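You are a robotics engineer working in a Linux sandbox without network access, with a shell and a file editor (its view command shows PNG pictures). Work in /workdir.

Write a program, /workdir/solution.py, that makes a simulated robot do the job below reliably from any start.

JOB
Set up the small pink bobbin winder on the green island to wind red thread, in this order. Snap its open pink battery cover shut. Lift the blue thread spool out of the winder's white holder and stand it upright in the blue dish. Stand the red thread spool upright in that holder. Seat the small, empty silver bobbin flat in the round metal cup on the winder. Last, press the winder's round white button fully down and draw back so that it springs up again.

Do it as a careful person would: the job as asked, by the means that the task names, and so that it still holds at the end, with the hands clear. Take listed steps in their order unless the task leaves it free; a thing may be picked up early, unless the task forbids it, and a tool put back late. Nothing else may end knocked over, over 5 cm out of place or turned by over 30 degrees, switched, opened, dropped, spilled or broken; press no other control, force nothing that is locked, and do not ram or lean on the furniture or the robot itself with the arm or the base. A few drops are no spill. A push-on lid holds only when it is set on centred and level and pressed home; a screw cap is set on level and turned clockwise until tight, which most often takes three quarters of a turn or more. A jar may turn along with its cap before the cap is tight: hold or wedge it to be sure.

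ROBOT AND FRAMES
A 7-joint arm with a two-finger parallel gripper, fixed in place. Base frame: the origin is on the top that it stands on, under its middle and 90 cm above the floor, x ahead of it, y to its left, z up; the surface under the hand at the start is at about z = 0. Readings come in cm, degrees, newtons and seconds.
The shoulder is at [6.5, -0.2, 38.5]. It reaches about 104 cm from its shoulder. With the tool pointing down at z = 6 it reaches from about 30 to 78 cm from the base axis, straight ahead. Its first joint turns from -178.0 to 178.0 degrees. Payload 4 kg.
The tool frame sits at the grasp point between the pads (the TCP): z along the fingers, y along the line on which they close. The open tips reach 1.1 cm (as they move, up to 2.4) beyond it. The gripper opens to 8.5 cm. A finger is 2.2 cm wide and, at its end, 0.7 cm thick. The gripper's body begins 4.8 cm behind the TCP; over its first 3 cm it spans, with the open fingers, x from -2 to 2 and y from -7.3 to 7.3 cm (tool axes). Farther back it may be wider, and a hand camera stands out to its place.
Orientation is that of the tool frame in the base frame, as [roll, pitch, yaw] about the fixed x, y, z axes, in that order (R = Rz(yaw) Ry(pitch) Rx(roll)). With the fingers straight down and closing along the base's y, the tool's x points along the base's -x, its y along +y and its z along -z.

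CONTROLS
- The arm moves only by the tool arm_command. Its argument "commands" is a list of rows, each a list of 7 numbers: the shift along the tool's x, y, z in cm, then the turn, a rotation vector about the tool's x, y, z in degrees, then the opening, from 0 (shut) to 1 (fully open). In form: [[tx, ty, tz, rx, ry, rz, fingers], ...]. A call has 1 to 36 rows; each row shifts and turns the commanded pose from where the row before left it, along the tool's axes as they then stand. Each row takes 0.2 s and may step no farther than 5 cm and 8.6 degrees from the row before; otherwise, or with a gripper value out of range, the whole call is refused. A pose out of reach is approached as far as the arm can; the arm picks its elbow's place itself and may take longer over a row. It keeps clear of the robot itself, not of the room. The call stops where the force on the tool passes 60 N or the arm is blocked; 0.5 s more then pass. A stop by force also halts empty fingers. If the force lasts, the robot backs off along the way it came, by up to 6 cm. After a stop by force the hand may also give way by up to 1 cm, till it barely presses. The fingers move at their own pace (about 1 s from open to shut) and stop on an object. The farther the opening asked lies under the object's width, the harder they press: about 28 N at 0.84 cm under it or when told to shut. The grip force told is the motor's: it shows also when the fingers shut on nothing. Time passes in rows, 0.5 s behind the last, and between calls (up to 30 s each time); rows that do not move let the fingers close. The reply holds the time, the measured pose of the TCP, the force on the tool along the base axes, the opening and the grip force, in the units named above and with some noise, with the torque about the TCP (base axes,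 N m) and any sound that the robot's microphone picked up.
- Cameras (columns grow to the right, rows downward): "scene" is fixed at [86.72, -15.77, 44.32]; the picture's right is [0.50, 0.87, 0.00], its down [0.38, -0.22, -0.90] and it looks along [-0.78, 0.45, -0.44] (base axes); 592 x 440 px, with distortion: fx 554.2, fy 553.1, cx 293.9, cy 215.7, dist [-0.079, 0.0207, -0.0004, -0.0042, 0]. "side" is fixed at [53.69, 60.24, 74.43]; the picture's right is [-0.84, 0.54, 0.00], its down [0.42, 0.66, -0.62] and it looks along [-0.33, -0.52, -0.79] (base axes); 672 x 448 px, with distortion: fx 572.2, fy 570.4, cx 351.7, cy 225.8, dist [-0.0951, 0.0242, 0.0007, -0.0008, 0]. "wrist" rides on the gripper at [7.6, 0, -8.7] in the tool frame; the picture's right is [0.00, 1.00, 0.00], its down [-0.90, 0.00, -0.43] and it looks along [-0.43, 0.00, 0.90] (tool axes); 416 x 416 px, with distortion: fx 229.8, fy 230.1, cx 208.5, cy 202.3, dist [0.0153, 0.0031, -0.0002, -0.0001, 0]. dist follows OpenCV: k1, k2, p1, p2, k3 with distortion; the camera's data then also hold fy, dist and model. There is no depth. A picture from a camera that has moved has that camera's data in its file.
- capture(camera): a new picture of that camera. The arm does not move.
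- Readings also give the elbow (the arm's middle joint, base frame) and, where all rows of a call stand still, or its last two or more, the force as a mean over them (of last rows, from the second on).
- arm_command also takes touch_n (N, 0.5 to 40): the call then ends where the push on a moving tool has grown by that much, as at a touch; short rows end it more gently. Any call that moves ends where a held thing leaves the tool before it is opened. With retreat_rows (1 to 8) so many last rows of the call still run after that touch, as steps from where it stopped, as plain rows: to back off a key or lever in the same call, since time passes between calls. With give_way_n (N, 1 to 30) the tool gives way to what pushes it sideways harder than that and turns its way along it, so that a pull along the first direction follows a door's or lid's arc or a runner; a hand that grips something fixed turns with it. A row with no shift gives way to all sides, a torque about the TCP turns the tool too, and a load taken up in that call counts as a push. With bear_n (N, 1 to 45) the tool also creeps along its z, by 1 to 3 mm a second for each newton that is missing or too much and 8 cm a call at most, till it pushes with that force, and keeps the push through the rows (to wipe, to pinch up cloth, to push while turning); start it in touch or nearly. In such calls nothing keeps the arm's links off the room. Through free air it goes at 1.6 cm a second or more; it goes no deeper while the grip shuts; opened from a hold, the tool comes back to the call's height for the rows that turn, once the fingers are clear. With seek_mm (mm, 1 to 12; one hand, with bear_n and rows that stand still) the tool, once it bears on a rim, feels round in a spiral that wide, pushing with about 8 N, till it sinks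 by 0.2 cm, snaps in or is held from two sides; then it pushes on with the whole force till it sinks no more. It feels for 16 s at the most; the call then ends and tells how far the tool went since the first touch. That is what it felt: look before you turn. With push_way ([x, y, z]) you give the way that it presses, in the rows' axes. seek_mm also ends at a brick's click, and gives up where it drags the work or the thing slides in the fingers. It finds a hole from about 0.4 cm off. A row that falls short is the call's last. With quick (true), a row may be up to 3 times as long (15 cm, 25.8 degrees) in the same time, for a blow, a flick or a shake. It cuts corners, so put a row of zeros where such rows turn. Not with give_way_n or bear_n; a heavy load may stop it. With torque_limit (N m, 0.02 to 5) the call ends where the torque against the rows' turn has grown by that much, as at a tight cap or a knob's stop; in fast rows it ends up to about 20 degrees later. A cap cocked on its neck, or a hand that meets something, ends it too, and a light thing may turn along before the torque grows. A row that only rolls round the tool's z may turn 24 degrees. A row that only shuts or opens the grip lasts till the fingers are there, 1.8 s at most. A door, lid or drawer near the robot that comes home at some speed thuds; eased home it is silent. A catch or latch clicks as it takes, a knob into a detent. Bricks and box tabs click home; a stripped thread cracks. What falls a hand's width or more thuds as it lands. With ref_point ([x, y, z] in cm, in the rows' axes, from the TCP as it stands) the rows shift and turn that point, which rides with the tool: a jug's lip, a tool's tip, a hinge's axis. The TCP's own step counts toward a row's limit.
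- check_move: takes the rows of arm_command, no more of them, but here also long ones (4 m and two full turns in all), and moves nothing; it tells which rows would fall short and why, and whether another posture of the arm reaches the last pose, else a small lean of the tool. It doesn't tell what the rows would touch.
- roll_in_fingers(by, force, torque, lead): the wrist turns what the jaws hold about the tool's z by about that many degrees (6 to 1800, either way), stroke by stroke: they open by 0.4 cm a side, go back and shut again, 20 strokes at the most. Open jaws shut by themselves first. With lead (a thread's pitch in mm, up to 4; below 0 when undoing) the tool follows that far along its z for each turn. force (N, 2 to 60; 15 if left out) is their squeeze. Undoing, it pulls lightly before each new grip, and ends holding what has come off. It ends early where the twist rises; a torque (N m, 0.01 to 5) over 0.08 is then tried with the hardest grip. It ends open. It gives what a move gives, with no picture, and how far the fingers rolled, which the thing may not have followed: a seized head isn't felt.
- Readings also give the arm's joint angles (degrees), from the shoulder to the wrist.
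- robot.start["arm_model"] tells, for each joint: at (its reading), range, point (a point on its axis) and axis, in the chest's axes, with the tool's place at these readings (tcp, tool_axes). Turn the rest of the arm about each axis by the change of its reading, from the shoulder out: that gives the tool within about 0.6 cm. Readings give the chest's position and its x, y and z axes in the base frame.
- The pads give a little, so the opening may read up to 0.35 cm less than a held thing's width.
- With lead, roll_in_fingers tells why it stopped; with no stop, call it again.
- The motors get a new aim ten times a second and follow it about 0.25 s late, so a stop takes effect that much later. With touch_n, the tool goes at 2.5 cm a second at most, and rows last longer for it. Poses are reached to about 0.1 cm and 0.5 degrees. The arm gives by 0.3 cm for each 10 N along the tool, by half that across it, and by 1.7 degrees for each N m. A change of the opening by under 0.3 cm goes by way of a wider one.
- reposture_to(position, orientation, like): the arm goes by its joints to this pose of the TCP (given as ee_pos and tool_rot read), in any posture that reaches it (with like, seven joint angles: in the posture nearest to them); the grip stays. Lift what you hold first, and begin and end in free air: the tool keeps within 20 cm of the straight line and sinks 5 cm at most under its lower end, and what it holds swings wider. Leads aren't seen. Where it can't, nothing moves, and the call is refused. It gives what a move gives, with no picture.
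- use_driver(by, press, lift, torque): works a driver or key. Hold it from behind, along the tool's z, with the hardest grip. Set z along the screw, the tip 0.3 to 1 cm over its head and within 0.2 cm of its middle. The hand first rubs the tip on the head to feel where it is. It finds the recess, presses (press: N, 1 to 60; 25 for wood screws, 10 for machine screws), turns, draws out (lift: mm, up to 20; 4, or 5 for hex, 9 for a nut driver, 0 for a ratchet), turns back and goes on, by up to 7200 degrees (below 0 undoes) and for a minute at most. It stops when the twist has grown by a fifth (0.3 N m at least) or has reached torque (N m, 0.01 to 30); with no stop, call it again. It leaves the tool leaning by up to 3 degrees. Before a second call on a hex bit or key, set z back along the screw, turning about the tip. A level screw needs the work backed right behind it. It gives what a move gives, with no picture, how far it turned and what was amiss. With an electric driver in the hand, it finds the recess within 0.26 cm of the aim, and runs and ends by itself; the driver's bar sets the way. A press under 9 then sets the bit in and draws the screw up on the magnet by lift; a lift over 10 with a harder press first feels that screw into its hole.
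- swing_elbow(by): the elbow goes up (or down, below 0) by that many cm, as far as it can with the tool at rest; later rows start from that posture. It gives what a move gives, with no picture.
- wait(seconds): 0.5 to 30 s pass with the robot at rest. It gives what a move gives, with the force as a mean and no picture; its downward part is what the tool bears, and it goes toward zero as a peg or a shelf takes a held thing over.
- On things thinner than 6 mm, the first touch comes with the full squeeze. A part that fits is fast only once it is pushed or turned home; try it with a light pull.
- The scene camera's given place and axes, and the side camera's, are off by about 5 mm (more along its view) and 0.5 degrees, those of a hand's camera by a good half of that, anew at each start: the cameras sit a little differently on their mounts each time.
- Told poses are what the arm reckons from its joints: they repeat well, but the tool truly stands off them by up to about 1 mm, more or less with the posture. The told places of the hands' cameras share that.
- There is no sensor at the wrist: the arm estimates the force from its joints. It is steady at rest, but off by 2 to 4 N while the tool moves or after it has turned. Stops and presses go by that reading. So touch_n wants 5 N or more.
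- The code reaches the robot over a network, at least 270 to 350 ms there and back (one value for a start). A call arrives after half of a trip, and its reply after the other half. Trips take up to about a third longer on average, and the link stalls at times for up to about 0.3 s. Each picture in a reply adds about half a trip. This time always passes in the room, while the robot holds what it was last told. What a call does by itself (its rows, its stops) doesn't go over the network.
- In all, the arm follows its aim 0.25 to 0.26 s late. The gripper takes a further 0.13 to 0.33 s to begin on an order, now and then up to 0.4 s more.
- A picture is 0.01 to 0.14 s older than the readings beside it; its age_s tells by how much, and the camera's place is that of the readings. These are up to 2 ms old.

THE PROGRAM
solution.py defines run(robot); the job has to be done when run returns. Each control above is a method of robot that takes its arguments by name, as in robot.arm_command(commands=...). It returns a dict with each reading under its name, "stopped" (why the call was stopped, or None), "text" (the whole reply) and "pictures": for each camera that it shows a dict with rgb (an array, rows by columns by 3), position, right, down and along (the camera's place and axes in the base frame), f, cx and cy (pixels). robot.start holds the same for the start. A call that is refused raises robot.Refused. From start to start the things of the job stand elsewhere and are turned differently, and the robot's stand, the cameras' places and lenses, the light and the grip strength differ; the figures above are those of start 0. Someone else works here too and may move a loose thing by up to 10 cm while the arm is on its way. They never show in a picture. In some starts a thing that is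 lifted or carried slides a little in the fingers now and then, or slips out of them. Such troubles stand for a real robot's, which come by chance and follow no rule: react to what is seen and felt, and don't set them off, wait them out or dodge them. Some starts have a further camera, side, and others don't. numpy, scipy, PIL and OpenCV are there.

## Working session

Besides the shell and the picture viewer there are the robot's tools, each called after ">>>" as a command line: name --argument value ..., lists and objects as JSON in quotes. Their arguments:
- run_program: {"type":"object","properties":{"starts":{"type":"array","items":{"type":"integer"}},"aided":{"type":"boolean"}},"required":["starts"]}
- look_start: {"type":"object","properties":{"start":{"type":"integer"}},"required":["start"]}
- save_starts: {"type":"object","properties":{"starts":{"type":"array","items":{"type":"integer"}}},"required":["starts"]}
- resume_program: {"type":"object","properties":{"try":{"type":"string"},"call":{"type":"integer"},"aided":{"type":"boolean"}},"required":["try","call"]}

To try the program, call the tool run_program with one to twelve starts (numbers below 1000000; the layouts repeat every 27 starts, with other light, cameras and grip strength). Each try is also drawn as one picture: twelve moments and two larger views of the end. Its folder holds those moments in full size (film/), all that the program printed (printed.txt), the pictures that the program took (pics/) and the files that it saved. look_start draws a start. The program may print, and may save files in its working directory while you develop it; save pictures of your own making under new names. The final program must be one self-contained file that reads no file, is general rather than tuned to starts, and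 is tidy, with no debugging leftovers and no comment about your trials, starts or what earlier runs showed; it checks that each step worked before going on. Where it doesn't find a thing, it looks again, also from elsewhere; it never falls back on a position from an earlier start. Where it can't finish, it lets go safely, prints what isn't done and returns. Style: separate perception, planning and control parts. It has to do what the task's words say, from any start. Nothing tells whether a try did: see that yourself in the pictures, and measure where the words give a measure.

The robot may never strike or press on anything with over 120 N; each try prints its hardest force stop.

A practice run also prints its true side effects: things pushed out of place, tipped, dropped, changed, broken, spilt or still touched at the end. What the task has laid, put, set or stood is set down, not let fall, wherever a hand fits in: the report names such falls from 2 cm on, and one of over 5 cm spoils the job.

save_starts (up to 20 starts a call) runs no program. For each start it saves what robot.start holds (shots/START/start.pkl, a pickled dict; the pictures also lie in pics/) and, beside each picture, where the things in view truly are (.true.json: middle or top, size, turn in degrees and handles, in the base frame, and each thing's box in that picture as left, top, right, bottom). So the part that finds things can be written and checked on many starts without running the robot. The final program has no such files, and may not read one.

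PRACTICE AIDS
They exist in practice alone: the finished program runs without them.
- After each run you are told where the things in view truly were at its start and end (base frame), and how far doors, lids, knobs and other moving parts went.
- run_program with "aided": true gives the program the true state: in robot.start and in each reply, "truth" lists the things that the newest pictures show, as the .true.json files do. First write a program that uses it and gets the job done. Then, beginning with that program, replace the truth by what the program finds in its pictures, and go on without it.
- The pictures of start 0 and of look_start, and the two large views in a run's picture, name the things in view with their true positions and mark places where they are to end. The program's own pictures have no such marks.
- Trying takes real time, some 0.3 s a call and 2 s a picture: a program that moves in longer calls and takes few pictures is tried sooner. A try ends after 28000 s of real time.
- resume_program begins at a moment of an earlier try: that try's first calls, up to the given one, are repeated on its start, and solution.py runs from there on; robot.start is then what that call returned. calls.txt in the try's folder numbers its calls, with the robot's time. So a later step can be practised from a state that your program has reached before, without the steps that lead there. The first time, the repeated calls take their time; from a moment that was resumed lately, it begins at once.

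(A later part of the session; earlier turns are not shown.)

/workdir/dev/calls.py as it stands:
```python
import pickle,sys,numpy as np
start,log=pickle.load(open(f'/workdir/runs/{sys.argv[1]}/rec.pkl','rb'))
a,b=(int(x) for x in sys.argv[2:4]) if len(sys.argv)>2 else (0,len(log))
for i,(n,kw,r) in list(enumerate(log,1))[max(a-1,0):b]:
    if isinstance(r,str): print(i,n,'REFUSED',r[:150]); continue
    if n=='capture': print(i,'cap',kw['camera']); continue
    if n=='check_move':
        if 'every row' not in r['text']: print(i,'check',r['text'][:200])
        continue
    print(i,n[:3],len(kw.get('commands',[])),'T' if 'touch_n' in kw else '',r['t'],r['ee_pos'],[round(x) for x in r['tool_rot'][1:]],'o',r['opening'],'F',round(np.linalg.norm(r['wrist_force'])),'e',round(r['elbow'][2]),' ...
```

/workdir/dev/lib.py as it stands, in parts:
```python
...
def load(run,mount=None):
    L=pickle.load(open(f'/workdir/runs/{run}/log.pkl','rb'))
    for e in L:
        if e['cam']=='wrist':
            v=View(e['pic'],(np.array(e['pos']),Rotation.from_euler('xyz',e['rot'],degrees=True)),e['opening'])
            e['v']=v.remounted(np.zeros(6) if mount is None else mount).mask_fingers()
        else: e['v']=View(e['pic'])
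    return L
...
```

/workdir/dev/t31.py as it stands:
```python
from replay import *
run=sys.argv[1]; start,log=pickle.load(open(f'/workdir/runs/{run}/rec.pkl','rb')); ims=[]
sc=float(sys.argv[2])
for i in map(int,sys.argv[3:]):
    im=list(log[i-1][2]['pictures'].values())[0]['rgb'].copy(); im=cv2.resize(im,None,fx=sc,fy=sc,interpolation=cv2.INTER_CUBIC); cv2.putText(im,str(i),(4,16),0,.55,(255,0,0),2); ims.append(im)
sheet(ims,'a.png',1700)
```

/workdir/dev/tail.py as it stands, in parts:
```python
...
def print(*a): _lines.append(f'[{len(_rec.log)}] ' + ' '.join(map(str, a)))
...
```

>>> run_program --starts '[47,34,37,44,52,53,36,51]'

```text
start 47: the program ran to its end; ended at 755 s after 352 calls; force stops 0; side effects: none; picture: runs/015_start47/film.png
truly, at the start (base frame, cm): winder battery cover middle [33.2, 30.0, 7.2], turned to 90.0 degrees (shut 0.0, open 90.0); thread spool middle [31.8, 26.5, 6.1], turned 45.0 degrees; button dish middle [29.1, 65.8, 1.8], turned -39.0 degrees; thread spool middle [46.3, 3.0, 2.5], turned 57.0 degrees; winder spool holder top [31.8, 26.5, 3.6], turned 135.0 degrees; empty bobbin middle [13.4, 23.0, 0.6], turned 40.0 degrees; inside of the winder spindle top [25.4, 32.9, 4.1], turned 135.0 degrees; winder button middle [28.2, 36.1, 3.9], slid to -0.0 (shut 0.0, open 0.3); coat button middle [34.1, 8.3, 0.2], turned 45.0 degrees; heat press plug middle [60.3, 23.8, 12.7], turned -135.0 degrees; rechargeable battery middle [33.8, 30.7, 4.3], turned 135.0 degrees; bobbin winder middle [29.8, 31.0, 3.0], turned 135.0 degrees; winder spindle middle [25.4, 32.9, 4.1], turned to 0.0 degrees (shut 0.0, open 360.0); heat press cord middle [57.7, 30.1, 2.5]
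truly, at the end (base frame, cm): winder battery cover middle [34.3, 31.2, 5.0], turned to -0.0 degrees (shut 0.0, open 90.0); thread spool middle [29.1, 65.6, 2.9], turned -33.0 degrees; button dish middle [29.1, 65.8, 1.8], turned -39.0 degrees; thread spool middle [31.8, 26.5, 6.1], turned 42.0 degrees; winder spool holder top [31.8, 26.5, 3.6], turned 135.0 degrees; empty bobbin middle [23.5, 28.3, 0.9], turned -35.0 degrees; inside of the winder spindle top [25.4, 32.9, 4.1], turned 135.0 degrees; winder button middle [28.2, 36.1, 3.9], slid to -0.0 (shut 0.0, open 0.3); winder spindle middle [25.4, 32.9, 4.1], turned to 0.0 degrees (shut 0.0, open 360.0); bobbin winder middle [29.8, 31.0, 3.0], turned 135.0 degrees
truly, parts that move: winder battery cover turns from 0 (shut) to 90 (open) degrees: 90 at the start, -0 to 90 on the way, -0 at the end; winder button slides from 0 (shut) to 3 (open) mm: -0 at the start, -0 to -0 on the way, -0 at the end; winder spindle turns from 0 (shut) to 360 (open) degrees: 0 at the start, 0 to 0 on the way, 0 at the end; heat press switch turns from 0 (shut) to 50 (open) degrees: -0 at the start, -0 to -0 on the way, -0 at the end; heat press dial turns from 0 (shut) to 180 (open) degrees: 0 at the start, 0 to 0 on the way, 0 at the end; winder battery bay spring slides from 0 (shut) to 3 (open) mm: 1.7 at the start, 1.7 to 1.7 on the way, 1.7 at the end; heat press lid turns from 0 (shut) to 58 (open) degrees: 57.7 at the start, 57.7 to 57.7 on the way, 57.7 at the end; top island drawer slides from 0 (shut) to 408 (open) mm: 0 at the start, 0 to 0 on the way, 0 at the end

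start 34: the program ran to its end; ended at 396 s after 184 calls; force stops 0; side effects: none; picture: runs/015_start34/film.png
truly, at the start (base frame, cm): winder battery cover middle [47.9, 15.3, 7.2], turned to 90.0 degrees (shut 0.0, open 90.0); thread spool middle [46.5, 11.8, 6.1], turned 45.0 degrees; button dish middle [21.6, 26.8, 1.8], turned 52.0 degrees; thread spool middle [41.6, -16.3, 2.5], turned -62.0 degrees; winder spool holder top [46.5, 11.8, 3.6], turned 135.0 degrees; empty bobbin middle [31.4, 45.4, 0.6], turned -67.0 degrees; inside of the winder spindle top [40.1, 18.2, 4.1], turned 135.0 degrees; winder button middle [42.9, 21.3, 3.9], slid to -0.0 (shut 0.0, open 0.3); heat press switch middle [56.4, 40.7, 15.9], turned to -0.0 degrees (shut 0.0, open 50.0); heat press dial middle [52.7, 44.4, 5.5], turned to 0.0 degrees (shut 0.0, open 180.0); winder spindle middle [40.1, 18.2, 4.1], turned to 0.0 degrees (shut 0.0, open 360.0); rechargeable battery middle [48.5, 16.0, 4.3], turned 135.0 degrees; bobbin winder middle [44.6, 16.3, 3.0], turned 135.0 degrees; heat press middle [72.3, 46.1, 8.5], turned -135.0 degrees; heat press lid middle [77.1, 48.8, 28.5], turned to 57.7 degrees (shut 0.0, open 58.0); heat press plug middle [70.9, 13.2, 12.7], turned -135.0 degrees
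truly, at the end (base frame, cm): winder battery cover middle [49.0, 16.4, 5.0], turned to -0.0 degrees (shut 0.0, open 90.0); thread spool middle [21.7, 26.9, 2.9], turned 105.0 degrees; button dish middle [21.6, 26.8, 1.8], turned 52.0 degrees; thread spool middle [46.5, 11.8, 6.1], turned -136.0 degrees; winder spool holder top [46.5, 11.8, 3.6], turned 135.0 degrees; empty bobbin middle [40.1, 18.2, 4.7], turned 124.0 degrees; inside of the winder spindle top [40.1, 18.2, 4.1], turned 135.0 degrees; winder button middle [42.9, 21.4, 3.9], slid to -0.0 (shut 0.0, open 0.3); winder spindle middle [40.1, 18.2, 4.1], turned to 9191.5 degrees (shut 0.0, open 360.0); bobbin winder middle [44.6, 16.3, 3.0], turned 135.0 degrees; heat press switch middle [56.4, 40.7, 15.9], turned to -0.0 degrees (shut 0.0, open 50.0); heat press plug middle [70.9, 13.2, 12.7], turned -135.0 degrees; heat press cord middle [68.3, 19.5, 2.5]; coat button middle [48.8, -6.4, 0.2], turned 45.0 degrees; heat press middle [72.3, 46.1, 8.5], turned -135.0 degrees; heat press lid middle [77.1, 48.8, 28.5], turned to 57.7 degrees (shut 0.0, open 58.0)
truly, parts that move: winder battery cover turns from 0 (shut) to 90 (open) degrees: 90 at the start, -0 to 90 on the way, -0 at the end; winder button slides from 0 (shut) to 3 (open) mm: -0 at the start, -0 to 3 on the way, -0 at the end; heat press switch turns from 0 (shut) to 50 (open) degrees: -0 at the start, -0 to -0 on the way, -0 at the end; heat press dial turns from 0 (shut) to 180 (open) degrees: 0 at the start, 0 to 0 on the way, 0 at the end; winder spindle turns from 0 (shut) to 360 (open) degrees: 0 at the start, -0.1 to 9191.5 on the way, 9191.5 at the end; heat press lid turns from 0 (shut) to 58 (open) degrees: 57.7 at the start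, 57.7 to 57.7 on the way, 57.7 at the end; winder battery bay spring slides from 0 (shut) to 3 (open) mm: 1.7 at the start, 1.7 to 1.7 on the way, 1.7 at the end; top island drawer slides from 0 (shut) to 408 (open) mm: 0 at the start, 0 to 0 on the way, 0 at the end

start 37: the program ran to its end; ended at 363 s after 162 calls; force stops 0; side effects: none; picture: runs/015_start37/film.png
truly, at the start (base frame, cm): winder battery cover middle [11.3, -44.7, 7.2], turned to 90.0 degrees (shut 0.0, open 90.0); thread spool middle [9.8, -41.2, 6.1], turned -90.0 degrees; button dish middle [30.3, -50.0, 1.8], turned -90.0 degrees; thread spool middle [10.1, -31.4, 2.5], turned -158.0 degrees; winder spool holder top [9.8, -41.2, 3.6], turned 0.0 degrees; empty bobbin middle [15.1, -23.4, 0.6], turned 157.0 degrees; inside of the winder spindle top [18.8, -41.2, 4.1], turned 0.0 degrees; winder button middle [19.1, -45.4, 3.9], slid to -0.0 (shut 0.0, open 0.3); winder spindle middle [18.8, -41.2, 4.1], turned to 0.0 degrees (shut 0.0, open 360.0); bobbin winder middle [14.3, -43.0, 3.0], turned 0.0 degrees; rechargeable battery middle [11.4, -45.6, 4.3], turned 0.0 degrees
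truly, at the end (base frame, cm): winder battery cover middle [11.3, -46.3, 5.0], turned to -0.0 degrees (shut 0.0, open 90.0); thread spool middle [30.2, -50.1, 2.9], turned -105.0 degrees; button dish middle [30.3, -50.0, 1.8], turned -90.0 degrees; thread spool middle [9.9, -41.2, 6.1], turned 127.0 degrees; winder spool holder top [9.8, -41.2, 3.6], turned 0.0 degrees; empty bobbin middle [18.8, -41.2, 4.7], turned 72.0 degrees; inside of the winder spindle top [18.8, -41.2, 4.1], turned 0.0 degrees; winder button middle [19.1, -45.4, 3.9], slid to -0.0 (shut 0.0, open 0.3); winder spindle middle [18.8, -41.2, 4.1], turned to 9364.0 degrees (shut 0.0, open 360.0); bobbin winder middle [14.3, -43.0, 3.0], turned 0.0 degrees; heat press switch middle [8.9, -68.7, 15.9], turned to -0.0 degrees (shut 0.0, open 50.0); heat press dial middle [14.1, -68.7, 5.5], turned to 0.0 degrees (shut 0.0, open 180.0); coat button middle [-4.7, -30.0, 0.2], turned -90.0 degrees; heat press plug middle [-20.8, -59.5, 12.7], turned 90.0 degrees; heat press cord middle [-14.5, -62.1, 2.5]; heat press middle [1.5, -83.8, 8.5], turned 90.0 degrees
truly, parts that move: winder battery cover turns from 0 (shut) to 90 (open) degrees: 90 at the start, -0 to 90 on the way, -0 at the end; winder button slides from 0 (shut) to 3 (open) mm: -0 at the start, -0 to 3 on the way, -0 at the end; winder spindle turns from 0 (shut) to 360 (open) degrees: 0 at the start, -0.3 to 9364 on the way, 9364 at the end; heat press switch turns from 0 (shut) to 50 (open) degrees: -0 at the start, -0 to -0 on the way, -0 at the end; heat press dial turns from 0 (shut) to 180 (open) degrees: 0 at the start, 0 to 0 on the way, 0 at the end; winder battery bay spring slides from 0 (shut) to 3 (open) mm: 1.7 at the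 start, 1.7 to 1.7 on the way, 1.7 at the end; top island drawer slides from 0 (shut) to 408 (open) mm: 0 at the start, 0 to 0 on the way, 0 at the end

start 44: the program ran to its end; ended at 394 s after 177 calls; force stops 0; side effects: none; picture: runs/015_start44/film.png
truly, at the start (base frame, cm): winder battery cover middle [17.1, -39.0, 7.2], turned to 90.0 degrees (shut 0.0, open 90.0); thread spool middle [13.6, -37.6, 6.1], turned -45.0 degrees; button dish middle [36.4, -18.7, 1.8], turned 146.0 degrees; thread spool middle [8.1, -44.5, 2.5], turned -70.0 degrees; winder spool holder top [13.6, -37.6, 3.6], turned 45.0 degrees; empty bobbin middle [0.0, -26.3, 0.6], turned 102.0 degrees; inside of the winder spindle top [20.0, -31.2, 4.1], turned 45.0 degrees; winder button middle [23.1, -34.0, 3.9], slid to -0.0 (shut 0.0, open 0.3); coat button middle [-4.6, -40.0, 0.2], turned -45.0 degrees; rechargeable battery middle [17.8, -39.6, 4.3], turned 45.0 degrees; heat press plug middle [20.3, -56.7, 12.7], turned 135.0 degrees; bobbin winder middle [18.0, -35.7, 3.0], turned 45.0 degrees; winder spindle middle [20.0, -31.2, 4.1], turned to 0.0 degrees (shut 0.0, open 360.0); heat press cord middle [26.6, -54.1, 2.5]
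truly, at the end (base frame, cm): winder battery cover middle [18.2, -40.2, 5.0], turned to -0.0 degrees (shut 0.0, open 90.0); thread spool middle [36.3, -18.9, 2.9], turned 4.0 degrees; button dish middle [36.4, -18.7, 1.8], turned 146.0 degrees; thread spool middle [13.5, -37.6, 6.1], turned 81.0 degrees; winder spool holder top [13.6, -37.6, 3.6], turned 45.0 degrees; empty bobbin middle [19.9, -31.2, 4.7], turned -125.0 degrees; inside of the winder spindle top [20.0, -31.3, 4.1], turned 45.0 degrees; winder button middle [23.1, -34.0, 3.9], slid to -0.0 (shut 0.0, open 0.3); winder spindle middle [20.0, -31.3, 4.1], turned to 9508.2 degrees (shut 0.0, open 360.0); bobbin winder middle [18.0, -35.7, 3.0], turned 45.0 degrees; heat press plug middle [20.3, -56.7, 12.7], turned 135.0 degrees; heat press switch middle [47.8, -42.2, 15.9], turned to -0.0 degrees (shut 0.0, open 50.0); heat press cord middle [26.6, -54.1, 2.5]; coat button middle [-4.6, -40.0, 0.2], turned -45.0 degrees; heat press middle [53.2, -58.1, 8.5], turned 135.0 degrees; heat press lid middle [55.9, -62.9, 28.5], turned to 57.7 degrees (shut 0.0, open 58.0)
truly, parts that move: winder battery cover turns from 0 (shut) to 90 (open) degrees: 90 at the start, -0 to 90 on the way, -0 at the end; winder button slides from 0 (shut) to 3 (open) mm: -0 at the start, -0 to 3 on the way, -0 at the end; winder spindle turns from 0 (shut) to 360 (open) degrees: 0 at the start, -0.1 to 9508.2 on the way, 9508.2 at the end; heat press switch turns from 0 (shut) to 50 (open) degrees: -0 at the start, -0 to -0 on the way, -0 at the end; heat press lid turns from 0 (shut) to 58 (open) degrees: 57.7 at the start, 57.7 to 57.7 on the way, 57.7 at the end; winder battery bay spring slides from 0 (shut) to 3 (open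) mm: 1.7 at the start, 1.7 to 1.7 on the way, 1.7 at the end; heat press dial turns from 0 (shut) to 180 (open) degrees: 0 at the start, 0 to 0 on the way, 0 at the end

start 52: the program ran to its end; ended at 374 s after 176 calls; force stops 0; side effects: none; picture: runs/015_start52/film.png
truly, at the start (base frame, cm): winder battery cover middle [28.0, -35.2, 7.2], turned to 90.0 degrees (shut 0.0, open 90.0); thread spool middle [24.5, -33.8, 6.1], turned -45.0 degrees; button dish middle [43.1, -8.4, 1.8], turned 25.0 degrees; thread spool middle [16.3, -25.2, 2.5], turned 71.0 degrees; winder spool holder top [24.5, -33.8, 3.6], turned 45.0 degrees; empty bobbin middle [18.0, -20.2, 0.6], turned 148.0 degrees; inside of the winder spindle top [30.8, -27.4, 4.1], turned 45.0 degrees; winder button middle [34.0, -30.2, 3.9], slid to -0.0 (shut 0.0, open 0.3); heat press plug middle [23.9, -60.3, 12.7], turned 135.0 degrees; coat button middle [6.3, -36.1, 0.2], turned -45.0 degrees; rechargeable battery middle [28.7, -35.8, 4.3], turned 45.0 degrees; bobbin winder middle [28.9, -31.9, 3.0], turned 45.0 degrees; heat press cord middle [30.1, -57.7, 2.5]; winder spindle middle [30.8, -27.4, 4.1], turned to 0.0 degrees (shut 0.0, open 360.0)
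truly, at the end (base frame, cm): winder battery cover middle [29.1, -36.4, 5.0], turned to -0.0 degrees (shut 0.0, open 90.0); thread spool middle [42.9, -8.4, 2.9], turned -60.0 degrees; button dish middle [43.1, -8.4, 1.8], turned 25.0 degrees; thread spool middle [24.5, -33.8, 6.1], turned 41.0 degrees; winder spool holder top [24.5, -33.8, 3.6], turned 45.0 degrees; empty bobbin middle [30.8, -27.4, 4.7], turned 159.0 degrees; inside of the winder spindle top [30.9, -27.5, 4.1], turned 45.0 degrees; winder button middle [34.0, -30.2, 3.9], slid to -0.0 (shut 0.0, open 0.3); winder spindle middle [30.9, -27.5, 4.1], turned to 9456.6 degrees (shut 0.0, open 360.0); bobbin winder middle [28.9, -31.9, 3.0], turned 45.0 degrees; heat press switch middle [51.3, -45.8, 15.9], turned to -0.0 degrees (shut 0.0, open 50.0); heat press plug middle [23.9, -60.3, 12.7], turned 135.0 degrees; heat press dial middle [55.0, -42.1, 5.5], turned to 0.0 degrees (shut 0.0, open 180.0); heat press cord middle [30.1, -57.7, 2.5]; coat button middle [6.3, -36.1, 0.2], turned -45.0 degrees; heat press middle [56.8, -61.7, 8.5], turned 135.0 degrees
truly, parts that move: winder battery cover turns from 0 (shut) to 90 (open) degrees: 90 at the start, -0 to 90 on the way, -0 at the end; winder button slides from 0 (shut) to 3 (open) mm: -0 at the start, -0 to 3 on the way, -0 at the end; winder spindle turns from 0 (shut) to 360 (open) degrees: 0 at the start, -1.6 to 9456.6 on the way, 9456.6 at the end; heat press switch turns from 0 (shut) to 50 (open) degrees: -0 at the start, -0 to -0 on the way, -0 at the end; heat press dial turns from 0 (shut) to 180 (open) degrees: 0 at the start, 0 to 0 on the way, 0 at the end; winder battery bay spring slides from 0 (shut) to 3 (open) mm: 1.7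 at the start, 1.7 to 1.7 on the way, 1.7 at the end

start 53: the program ran to its end; ended at 465 s after 207 calls; force stops 0; side effects: none; picture: runs/015_start53/film.png
truly, at the start (base frame, cm): winder battery cover middle [50.6, -14.0, 7.2], turned to 90.0 degrees (shut 0.0, open 90.0); thread spool middle [47.1, -15.5, 6.1], turned 0.0 degrees; button dish middle [40.0, 9.1, 1.8], turned 5.0 degrees; thread spool middle [25.4, -20.2, 2.5], turned 177.0 degrees; winder spool holder top [47.1, -15.5, 3.6], turned 90.0 degrees; empty bobbin middle [59.6, 13.4, 0.6], turned -178.0 degrees; inside of the winder spindle top [47.1, -6.5, 4.1], turned 90.0 degrees; winder button middle [51.3, -6.2, 3.9], slid to -0.0 (shut 0.0, open 0.3); heat press plug middle [59.5, -40.8, 12.7], turned 180.0 degrees; heat press switch middle [68.6, -11.1, 15.9], turned to -0.0 degrees (shut 0.0, open 50.0); rechargeable battery middle [51.5, -13.9, 4.3], turned 90.0 degrees; bobbin winder middle [48.9, -11.0, 3.0], turned 90.0 degrees; winder spindle middle [47.1, -6.5, 4.1], turned to 0.0 degrees (shut 0.0, open 360.0); heat press cord middle [62.1, -34.5, 2.5]; coat button middle [35.9, -30.0, 0.2], turned 0.0 degrees; heat press dial middle [68.6, -5.9, 5.5], turned to 0.0 degrees (shut 0.0, open 180.0)
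truly, at the end (base frame, cm): winder battery cover middle [52.2, -14.0, 5.0], turned to -0.0 degrees (shut 0.0, open 90.0); thread spool middle [40.0, 9.0, 2.9], turned -2.0 degrees; button dish middle [40.0, 9.1, 1.8], turned 5.0 degrees; thread spool middle [47.1, -15.5, 6.1], turned -52.0 degrees; winder spool holder top [47.1, -15.5, 3.6], turned 90.0 degrees; empty bobbin middle [47.1, -6.5, 4.7], turned 131.0 degrees; inside of the winder spindle top [47.1, -6.5, 4.1], turned 90.0 degrees; winder button middle [51.3, -6.2, 3.9], slid to -0.0 (shut 0.0, open 0.3); heat press switch middle [68.6, -11.1, 15.9], turned to -0.0 degrees (shut 0.0, open 50.0); winder spindle middle [47.1, -6.5, 4.1], turned to 9594.3 degrees (shut 0.0, open 360.0); bobbin winder middle [48.9, -11.0, 3.0], turned 90.0 degrees; heat press dial middle [68.6, -5.9, 5.5], turned to 0.0 degrees (shut 0.0, open 180.0); heat press plug middle [59.5, -40.8, 12.7], turned 180.0 degrees; heat press cord middle [62.1, -34.5, 2.5]; coat button middle [35.9, -30.0, 0.2], turned 0.0 degrees; heat press middle [83.7, -18.5, 8.5], turned -180.0 degrees
truly, parts that move: winder battery cover turns from 0 (shut) to 90 (open) degrees: 90 at the start, -0 to 90 on the way, -0 at the end; winder button slides from 0 (shut) to 3 (open) mm: -0 at the start, -0 to 2.9 on the way, -0 at the end; heat press switch turns from 0 (shut) to 50 (open) degrees: -0 at the start, -0 to -0 on the way, -0 at the end; winder spindle turns from 0 (shut) to 360 (open) degrees: 0 at the start, -0.4 to 9594.3 on the way, 9594.3 at the end; heat press dial turns from 0 (shut) to 180 (open) degrees: 0 at the start, 0 to 0 on the way, 0 at the end; heat press lid turns from 0 (shut) to 58 (open) degrees: 57.7 at the start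, 57.7 to 57.7 on the way, 57.7 at the end; winder battery bay spring slides from 0 (shut) to 3 (open) mm: 1.7 at the start, 1.7 to 1.7 on the way, 1.7 at the end; top island drawer slides from 0 (shut) to 408 (open) mm: 0 at the start, 0 to 0 on the way, 0 at the end

start 36: the program ran to its end; ended at 434 s after 187 calls; force stops 0; side effects: none; picture: runs/015_start36/film.png
truly, at the start (base frame, cm): winder battery cover middle [37.1, 26.1, 7.2], turned to 90.0 degrees (shut 0.0, open 90.0); thread spool middle [35.7, 22.5, 6.1], turned 45.0 degrees; button dish middle [27.4, 43.3, 1.8], turned 45.0 degrees; thread spool middle [31.4, -5.1, 2.5], turned -155.0 degrees; winder spool holder top [35.7, 22.5, 3.6], turned 135.0 degrees; empty bobbin middle [10.3, 29.1, 0.6], turned 101.0 degrees; inside of the winder spindle top [29.4, 28.9, 4.1], turned 135.0 degrees; winder button middle [32.1, 32.1, 3.9], slid to -0.0 (shut 0.0, open 0.3); heat press switch middle [56.4, 40.7, 15.9], turned to -0.0 degrees (shut 0.0, open 50.0); heat press plug middle [70.9, 13.2, 12.7], turned -135.0 degrees; rechargeable battery middle [37.7, 26.8, 4.3], turned 135.0 degrees; bobbin winder middle [33.8, 27.0, 3.0], turned 135.0 degrees; heat press cord middle [68.3, 19.5, 2.5]; heat press dial middle [52.7, 44.4, 5.5], turned to 0.0 degrees (shut 0.0, open 180.0); winder spindle middle [29.4, 28.9, 4.1], turned to 0.0 degrees (shut 0.0, open 360.0); coat button middle [38.0, 4.4, 0.2], turned 45.0 degrees
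truly, at the end (base frame, cm): winder battery cover middle [38.3, 27.2, 5.0], turned to -0.0 degrees (shut 0.0, open 90.0); thread spool middle [27.6, 43.2, 2.9], turned 90.0 degrees; button dish middle [27.4, 43.3, 1.8], turned 45.0 degrees; thread spool middle [35.7, 22.6, 6.1], turned -125.0 degrees; winder spool holder top [35.7, 22.6, 3.6], turned 135.0 degrees; empty bobbin middle [29.3, 28.9, 4.7], turned 153.0 degrees; inside of the winder spindle top [29.4, 28.9, 4.1], turned 135.0 degrees; winder button middle [32.1, 32.1, 3.9], slid to -0.0 (shut 0.0, open 0.3); winder spindle middle [29.4, 28.9, 4.1], turned to 9501.3 degrees (shut 0.0, open 360.0); bobbin winder middle [33.8, 27.0, 3.0], turned 135.0 degrees; heat press switch middle [56.4, 40.7, 15.9], turned to -0.0 degrees (shut 0.0, open 50.0); heat press dial middle [52.7, 44.4, 5.5], turned to 0.0 degrees (shut 0.0, open 180.0); coat button middle [38.0, 4.4, 0.2], turned 45.0 degrees; heat press plug middle [70.9, 13.2, 12.7], turned -135.0 degrees; heat press cord middle [68.3, 19.5, 2.5]; heat press middle [72.3, 46.1, 8.5], turned -135.0 degrees
truly, parts that move: winder battery cover turns from 0 (shut) to 90 (open) degrees: 90 at the start, -0 to 90 on the way, -0 at the end; winder button slides from 0 (shut) to 3 (open) mm: -0 at the start, -0 to 3 on the way, -0 at the end; heat press switch turns from 0 (shut) to 50 (open) degrees: -0 at the start, -0 to -0 on the way, -0 at the end; heat press dial turns from 0 (shut) to 180 (open) degrees: 0 at the start, 0 to 0 on the way, 0 at the end; winder spindle turns from 0 (shut) to 360 (open) degrees: 0 at the start, 0 to 9501.3 on the way, 9501.3 at the end; heat press lid turns from 0 (shut) to 58 (open) degrees: 57.7 at the start, 57.7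 to 57.7 on the way, 57.7 at the end; top island drawer slides from 0 (shut) to 408 (open) mm: 0 at the start, 0 to 0 on the way, 0 at the end

start 51: the program ran to its end; ended at 408 s after 187 calls; force stops 0; side effects: none; picture: runs/015_start51/film.png
truly, at the start (base frame, cm): winder battery cover middle [6.0, -50.0, 7.2], turned to 90.0 degrees (shut 0.0, open 90.0); thread spool middle [4.5, -46.5, 6.1], turned -90.0 degrees; button dish middle [29.0, -57.4, 1.8], turned -107.0 degrees; thread spool middle [3.6, -26.3, 2.5], turned 119.0 degrees; winder spool holder top [4.5, -46.5, 3.6], turned 0.0 degrees; empty bobbin middle [15.8, -30.8, 0.6], turned -106.0 degrees; inside of the winder spindle top [13.5, -46.5, 4.1], turned 0.0 degrees; winder button middle [13.8, -50.7, 3.9], slid to -0.0 (shut 0.0, open 0.3); heat press plug middle [-20.8, -59.5, 12.7], turned 90.0 degrees; rechargeable battery middle [6.1, -50.9, 4.3], turned 0.0 degrees; heat press switch middle [8.9, -68.7, 15.9], turned to -0.0 degrees (shut 0.0, open 50.0); bobbin winder middle [9.0, -48.3, 3.0], turned 0.0 degrees; coat button middle [-10.0, -35.3, 0.2], turned -90.0 degrees; winder spindle middle [13.5, -46.5, 4.1], turned to 0.0 degrees (shut 0.0, open 360.0); heat press cord middle [-14.5, -62.1, 2.5]; heat press dial middle [14.1, -68.7, 5.5], turned to 0.0 degrees (shut 0.0, open 180.0)
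truly, at the end (base frame, cm): winder battery cover middle [6.0, -51.6, 5.0], turned to -0.0 degrees (shut 0.0, open 90.0); thread spool middle [28.9, -57.5, 2.9], turned -75.0 degrees; button dish middle [29.0, -57.4, 1.8], turned -107.0 degrees; thread spool middle [4.5, -46.5, 6.1], turned 103.0 degrees; winder spool holder top [4.5, -46.5, 3.6], turned 0.0 degrees; empty bobbin middle [13.5, -46.5, 4.7], turned -3.0 degrees; inside of the winder spindle top [13.5, -46.5, 4.1], turned 0.0 degrees; winder button middle [13.8, -50.8, 3.9], slid to -0.0 (shut 0.0, open 0.3); heat press switch middle [8.9, -68.7, 15.9], turned to -0.0 degrees (shut 0.0, open 50.0); winder spindle middle [13.5, -46.5, 4.1], turned to 9494.7 degrees (shut 0.0, open 360.0); bobbin winder middle [9.0, -48.3, 3.0], turned 0.0 degrees; heat press dial middle [14.1, -68.7, 5.5], turned to 0.0 degrees (shut 0.0, open 180.0); heat press plug middle [-20.8, -59.5, 12.7], turned 90.0 degrees; heat press cord middle [-14.5, -62.1, 2.5]; coat button middle [-10.0, -35.3, 0.2], turned -90.0 degrees; heat press middle [1.5, -83.8, 8.5], turned 90.0 degrees
truly, parts that move: winder battery cover turns from 0 (shut) to 90 (open) degrees: 90 at the start, -0 to 90 on the way, -0 at the end; winder button slides from 0 (shut) to 3 (open) mm: -0 at the start, -0 to 3 on the way, -0 at the end; heat press switch turns from 0 (shut) to 50 (open) degrees: -0 at the start, -0 to -0 on the way, -0 at the end; winder spindle turns from 0 (shut) to 360 (open) degrees: 0 at the start, 0 to 9494.7 on the way, 9494.7 at the end; heat press dial turns from 0 (shut) to 180 (open) degrees: 0 at the start, 0 to 0 on the way, 0 at the end; winder battery bay spring slides from 0 (shut) to 3 (open) mm: 1.7 at the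 start, 1.7 to 1.7 on the way, 1.7 at the end; heat press lid turns from 0 (shut) to 58 (open) degrees: 57.7 at the start, 57.7 to 57.7 on the way, 57.7 at the end; top island drawer slides from 0 (shut) to 408 (open) mm: 0 at the start, 0 to 0 on the way, 0 at the end
```

```bash
cd /workdir && dev/notes.sh 015
```

```text
== 015_start34 OK  cali 0.92 wind 0.66 hove 0.6 pre 0.85 held 0.82 dish 1.0 in d 0.73 seat 0.9
[125] seek bobbin [49. -6. 1.] [(0.13, 0.06, ([28.9, 23.6, 0.6])), (0.13, 0.64, ([48.7, -6.8, 0.6]))]
[128] seek bobbin [44. 38. 1.] [(0.55, 0.23, ([67.8, 19. , 0.6])), (0.3, 0.0, ([81. , 17.4, 0.6]))]
[133] seek bobbin [68. 19. 1.] [(0.07, 0.55, ([68.5, 17.1, 0.6])), (0.07, 0.55, ([68.5, 17.1, 0.6]))]
== 015_start36 OK  cali 0.92 wind 0.68 hove 0.85 pre 0.87 held 0.86 dish 0.96 in d 0.81 seat 0.89
[144] room [(45, 0.0, -0.7)
== 015_start37 OK  cali 0.94 wind 0.7 hove 0.78 pre 0.74 held 0.86 dish 0.94 in d 0.68 seat 0.9
== 015_start44 OK  cali 0.91 wind 0.67 hove 0.72 pre 0.82 held 0.83 dish 0.88 in d 0.7 seat 0.9
== 015_start47 FAILED  cali 0.9 wind 0.65 hove 0.0 pre 0.69 held 0.58 dish 1.0 in d 0.67 seat 0.88
[54] room [(-120, 0.0, -0.5)
[160] room [(60, 25.0, 1.3)
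[176] Setback: the bobbin slipped out of the fingers.
[189] seek bobbin [-15. 20.  1.] [(0.35, 0.1, ([ 4.8, 19.3, 1. ])), (0.25, 0.0, ([15.3, 19.4, 1. ]))]
[197] seek bobbin [34. 9. 1.] [(0.49, 0.0, ([ 8.9, -15.7,  1. ])), (0.33, 0.16, ([24.4, 28.1, 0.6]))]
[201] seek bobbin [ 9. -16.  1.] [(0.47, 0.33, ([22.8, 26.8, 1. ])), (0.29, 0.0, ([ 9.5, -25.8,  0.6]))]
[206] seek bobbin [ 8. 27. 1.] [(0.43, 0.0, ([-21.4, 15.6,  1. ])), (0.34, 0.47, ([23.6, 28.4, 1. ]))]
[212] seek bobbin [-21. 16.  1.] [(0.4, 0.42, ([ 7.7, 24.8, 1. ])), (0.21, 0.0, ([26. , 41.4, 1. ]))]
[218] seek bobbin [-32. 12.  1.] [(0.19, 0.0, ([-28.7,  6.2,  1. ])), (0.11, 0.36, ([-30.5, 13.6,  1. ]))]
[225] seek bobbin [ 5. 19. 1.] [(0.47, 0.52, ([ 7.6, 28. , 1. ])), (0.18, 0.0, ([45.9, 0.1, 0.6]))]
[229] located Pose(centre=array([ 7.53556269, 27.98397896,  0.5909486 ]), axis=array([ 0.61884993, -0.67329264,  0.40460078])) 0.6868686868686869
[240] room [(-47, -25.0, 0.7)
[247] hover bobbin 0.0 [ 0.23  0.78 -0.  ] -47 -25.0
[247] Setback: the bobbin isn't where it was.
[256] seek bobbin [ 8. 28. 1.] [(0.23, 0.0, ([10.6, 11.8, 1. ])), (0.21, 0.0, ([10.1, 20.2, 0.6]))]
[260] seek bobbin [-32. 12.  1.] [(0.37, 0.0, ([-5.5, 23.8, 0.6])), (0.09, 0.0, ([-15.7, 11.4,  1. ]))]
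[273] seek bobbin [-5. 24. 1.] [(0.54, 0.0, ([12.8, 18.2, 1. ])), (0.46, 0.19, ([23.6, 28.4, 1. ]))]
[280] seek bobbin [34. 9. 1.] [(0.33, 0.0, ([-16. , 23.6,  1. ])), (0.25, 0.46, ([24.4, 28.2, 0.6]))]
[283] seek bobbin [24. 28. 1.] [(0.51, 0.77, ([34.2, 8.7, 1. ])), (0.34, 0.0, ([ 36.5, -13.8,  1. ]))]
[288] seek bobbin [34. 9. 1.] [(0.32, 0.0, ([60.4, 20. , 1. ])), (0.13, 0.77, ([34.3, 8. , 0.6]))]
[291] seek bobbin [ 37. -14.  1.] [(0.48, 0.0, ([50.6, 6.5, 1. ])), (0.31, 0.0, ([ 15.9, -30.3,  1. ]))]
[294] seek bobbin [51. 6. 1.] [(0.17, 0.77, ([34.5, 8. , 0.6])), (0.17, 0.07, ([64.2, 26.8, 0.6]))]
[300] seek bobbin [-16. 24.  1.] [(0.24, 0.54, ([13.4, 19.3, 1. ])), (0.19, 0.0, ([-8.1, 19. , 0.6]))]
[304] seek bobbin [60. 20. 1.] [(0.4, 0.23, ([40.9, 46. , 1. ])), (0.35, 0.0, ([68.6, 23.4, 0.6]))]
[307] seek bobbin [41. 46. 1.] [(0.22, 0.0, ([44.2, 63.9, 0.6])), (0.18, 0.0, ([46.1, 68.2, 1. ]))]
[313] seek bobbin [69. 23. 1.] [(0.56, 0.0, ([46.4, 34.1, 1. ])), (0.2, 0.0, ([49.2, 40.4, 1. ]))]
[316] seek bobbin [46. 34. 1.] [(0.4, 0.0, ([62.1, 23.9, 1. ])), (0.39, 0.03, ([70. , 36.9, 0.6]))]
[319] seek bobbin [70. 37. 1.] [(0.36, 0.22, ([38.8, 50.4, 1. ])), (0.22, 0.17, ([66.3, 27. , 0.6]))]
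[327] seek bobbin [ 17. -13.  1.] [(0.43, 0.0, ([ 12.7, -28.4,  1. ])), (0.11, 0.0, ([-18.2, 40.5,  1. ]))]
[339] seek bobbin [ 13. -28.  1.] [(0.22, 0.01, ([ 9.9, -25.7,  0.6])), (0.12, 0.0, ([ -1.8, -20.7,  0.6]))]
[344] seek bobbin [60. 35. 1.] [(0.23, 0.0, ([49.9, 35.3, 1. ])), (0.2, 0.0, ([65.8, 17.3, 1. ]))]
[348] seek bobbin [-22. 17.  1.] [(0.36, 0.29, ([ 7.1, 25.6, 1. ])), (0.33, 0.0, ([13.9, 28.2, 1. ]))]
[351] seek bobbin [14. 28. 1.] [(0.35, 0.18, ([31.4, 10.1, 1. ])), (0.33, 0.22, ([ 7.8, 20. , 1. ]))]
[351] Gave up, as the bobbin was not found. Not done: seat the bobbin in the cup, make sure that the blue spool still stands, press the button.
== 015_start51 OK  cali 0.93 wind 0.69 hove 0.59 pre 0.0 held 0.83 dish 1.0 in d 0.67 seat 0.93
[101] pre 0.0 [0. 0. 0.]
[101] Setback: the red spool isn't between the fingers.
[142] seek bobbin [ 16. -31.  1.] [(0.56, 0.92, ([ 15.7, -30.7,  0.6])), (0.18, 0.0, ([ 27.1, -79.2,  0.6]))]
== 015_start52 OK  cali 0.92 wind 0.65 hove 0.83 pre 0.86 held 0.69 dish 0.98 in d 0.66 seat 0.9
== 015_start53 OK  cali 0.88 wind 0.53 hove 0.33 pre 0.85 held 0.85 dish 0.96 in d 0.77 seat 0.92
[27] winder 0.53 [-0.   -0.01  0.01]
[54] room [(-75, 0.0, -0.5)
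[108] room [(-225, 0.0, 1.1)
[137] seek bobbin [60. 13. 1.] [(0.05, 0.0, ([70.3, -8.1, 0.6])), (0.02, 0.11, ([ 62.8, -14. ,  0.6]))]
[141] seek bobbin [ 36. -30.  1.] [(0.28, 0.0, ([43.4, -6.3, 0.6])), (0.18, 0.0, ([43.3, -6.5, 0.6]))]
[159] room [(-165, 10.0, -0.5)
[171] hover bobbin 0.33 [-0.11 -0.01 -0.  ] -165 10.0
```

```bash
cd /workdir && python3 dev/calls.py 015_start47 168 177 | cut -c1-170; python3 dev/calls.py 012_start4 100 130 | grep -B4 -A1 "left the" | cut -c1-170; python3 dev/calls.py 015_start53 196 207 | cut -c1-150; python3 - <<'E'
import json,glob
for t in json.load(open(glob.glob('/workdir/shots/0/pics/*side.true.json')[0]))['things']:
    if 'button' in t['name'] or 'bobbin' in t['name']: print(t)
E
cd dev; python3 t31.py 015_start47 1 173 201 206 273 283 225 247; cp a.png b.png; python3 t31.py 015_start53 1 27 137 146 171
```

```text
168 arm 11 T 386.8 [13.84, 23.42, 3.19] [25, 60] o 4.32 F 1 e 41 j7 64  
169 cap wrist
170 arm 3  388.7 [13.87, 23.54, 3.19] [25, 60] o 4.32 F 1 e 41 j7 63  
171 arm 3  390.2 [13.82, 23.42, 3.18] [25, 60] o 4.32 F 1 e 41 j7 64  
172 arm 1  392.1 [13.83, 23.43, 3.19] [25, 60] o 1.88 F 1 e 41 j7 64  
173 arm 10  394.9 [13.85, 23.42, 12.81] [25, 60] o 1.88 F 2 e 48 j7 63  
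174 cap wrist
176 arm 17  400.0 [22.73, 30.1, 12.85] [25, -28] o 0.0 F 3 e 51 j7 5  
177 arm 8  401.0 [22.73, 30.08, 12.82] [25, -28] o 0.0 F 2 e 51 j7 5 stopped in row 1: the held thing left the tool; th 
196 cap wrist
197 arm 20  440.4 [51.23, -6.15, 14.55] [0, -90] o 8.48 F 3 e 49 j7 -21  
198 cap wrist
199 arm 1  443.4 [51.23, -6.14, 14.55] [0, -90] o 0.0 F 3 e 49 j7 -21  
200 arm 11 T 447.7 [51.27, -6.16, 7.34] [0, -90] o 0.0 F 1 e 44 j7 -19  
201 arm 3  449.1 [51.28, -6.16, 7.35] [0, -90] o 0.0 F 1 e 44 j7 -19  
202 arm 28 T 455.4 [51.35, -6.14, 6.18] [0, -90] o 0.0 F 3 e 44 j7 -19 stopped in row 27: the force on the tool changed b click
203 arm 8  457.9 [51.36, -6.18, 14.5] [0, -90] o 0.0 F 1 e 49 j7 -21  
204 arm 1  460.3 [51.35, -6.19, 14.48] [0, -90] o 8.53 F 1 e 49 j7 -21  
205 arm 4  462.0 [51.48, -9.36, 14.41] [0, -90] o 8.53 F 1 e 49 j7 -18  
206 cap wrist
207 arm 9  465.1 [51.49, -9.36, 24.12] [0, -90] o 8.53 F 2 e 55 j7 -22  
{'name': 'button dish', 'centre': [27.2, 30.8, 1.8], 'size': [12.0, 11.4, 3.6], 'yaw': 161.0, 'tilt': 0, 'foot_top_z': [0.0, 3.6], 'box': [357, 286, 443, 364]}
{'name': 'empty bobbin', 'centre': [24.8, 16.0, 0.6], 'size': [2.0, 2.0, 1.2], 'yaw': 166.0, 'tilt': 0, 'foot_top_z': [0.0, 1.2], 'box': [350, 247, 363, 261]}
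{'name': 'winder button', 'centre': [45.4, 23.2, 3.9], 'handles': [[45.4, 23.2, 4.1]], 'moves': 'slides', 'axis': [0.0, 0.0, -1.0], 'now': -0.0, 'shut_open': [0.0, 0.3], 'box': [250, 335, 266, 350]}
{'name': 'bobbin winder', 'centre': [43.0, 18.4, 3.0], 'size': [15.0, 9.0, 6.0], 'yaw': 90.0, 'tilt': 0, 'foot_top_z': [0.0, 6.0], 'box': [211, 263, 311, 372]}Traceback (most recent call last):
  File "/workdir/dev/t31.py", line 5, in <module>
    im=list(log[i-1][2]['pictures'].values())[0]['rgb'].copy(); im=cv2.resize(im,None,fx=sc,fy=sc,interpolation=cv2.INTER_CUBIC); cv2.putText(im,str(i),(4,16),0,.55,(255,0,0),2); ims.append(im)
       ~~~~~~~~~~~~~~~~~~~~~~~~~~~~~~~~~~~~~~^^^
IndexError: list index out of range
Traceback (most recent call last):
  File "/workdir/dev/t31.py", line 5, in <module>
    im=list(log[i-1][2]['pictures'].values())[0]['rgb'].copy(); im=cv2.resize(im,None,fx=sc,fy=sc,interpolation=cv2.INTER_CUBIC); cv2.putText(im,str(i),(4,16),0,.55,(255,0,0),2); ims.append(im)
       ~~~~~~~~~~~~~~~~~~~~~~~~~~~~~~~~~~~~~~^^^
IndexError: list index out of range
```

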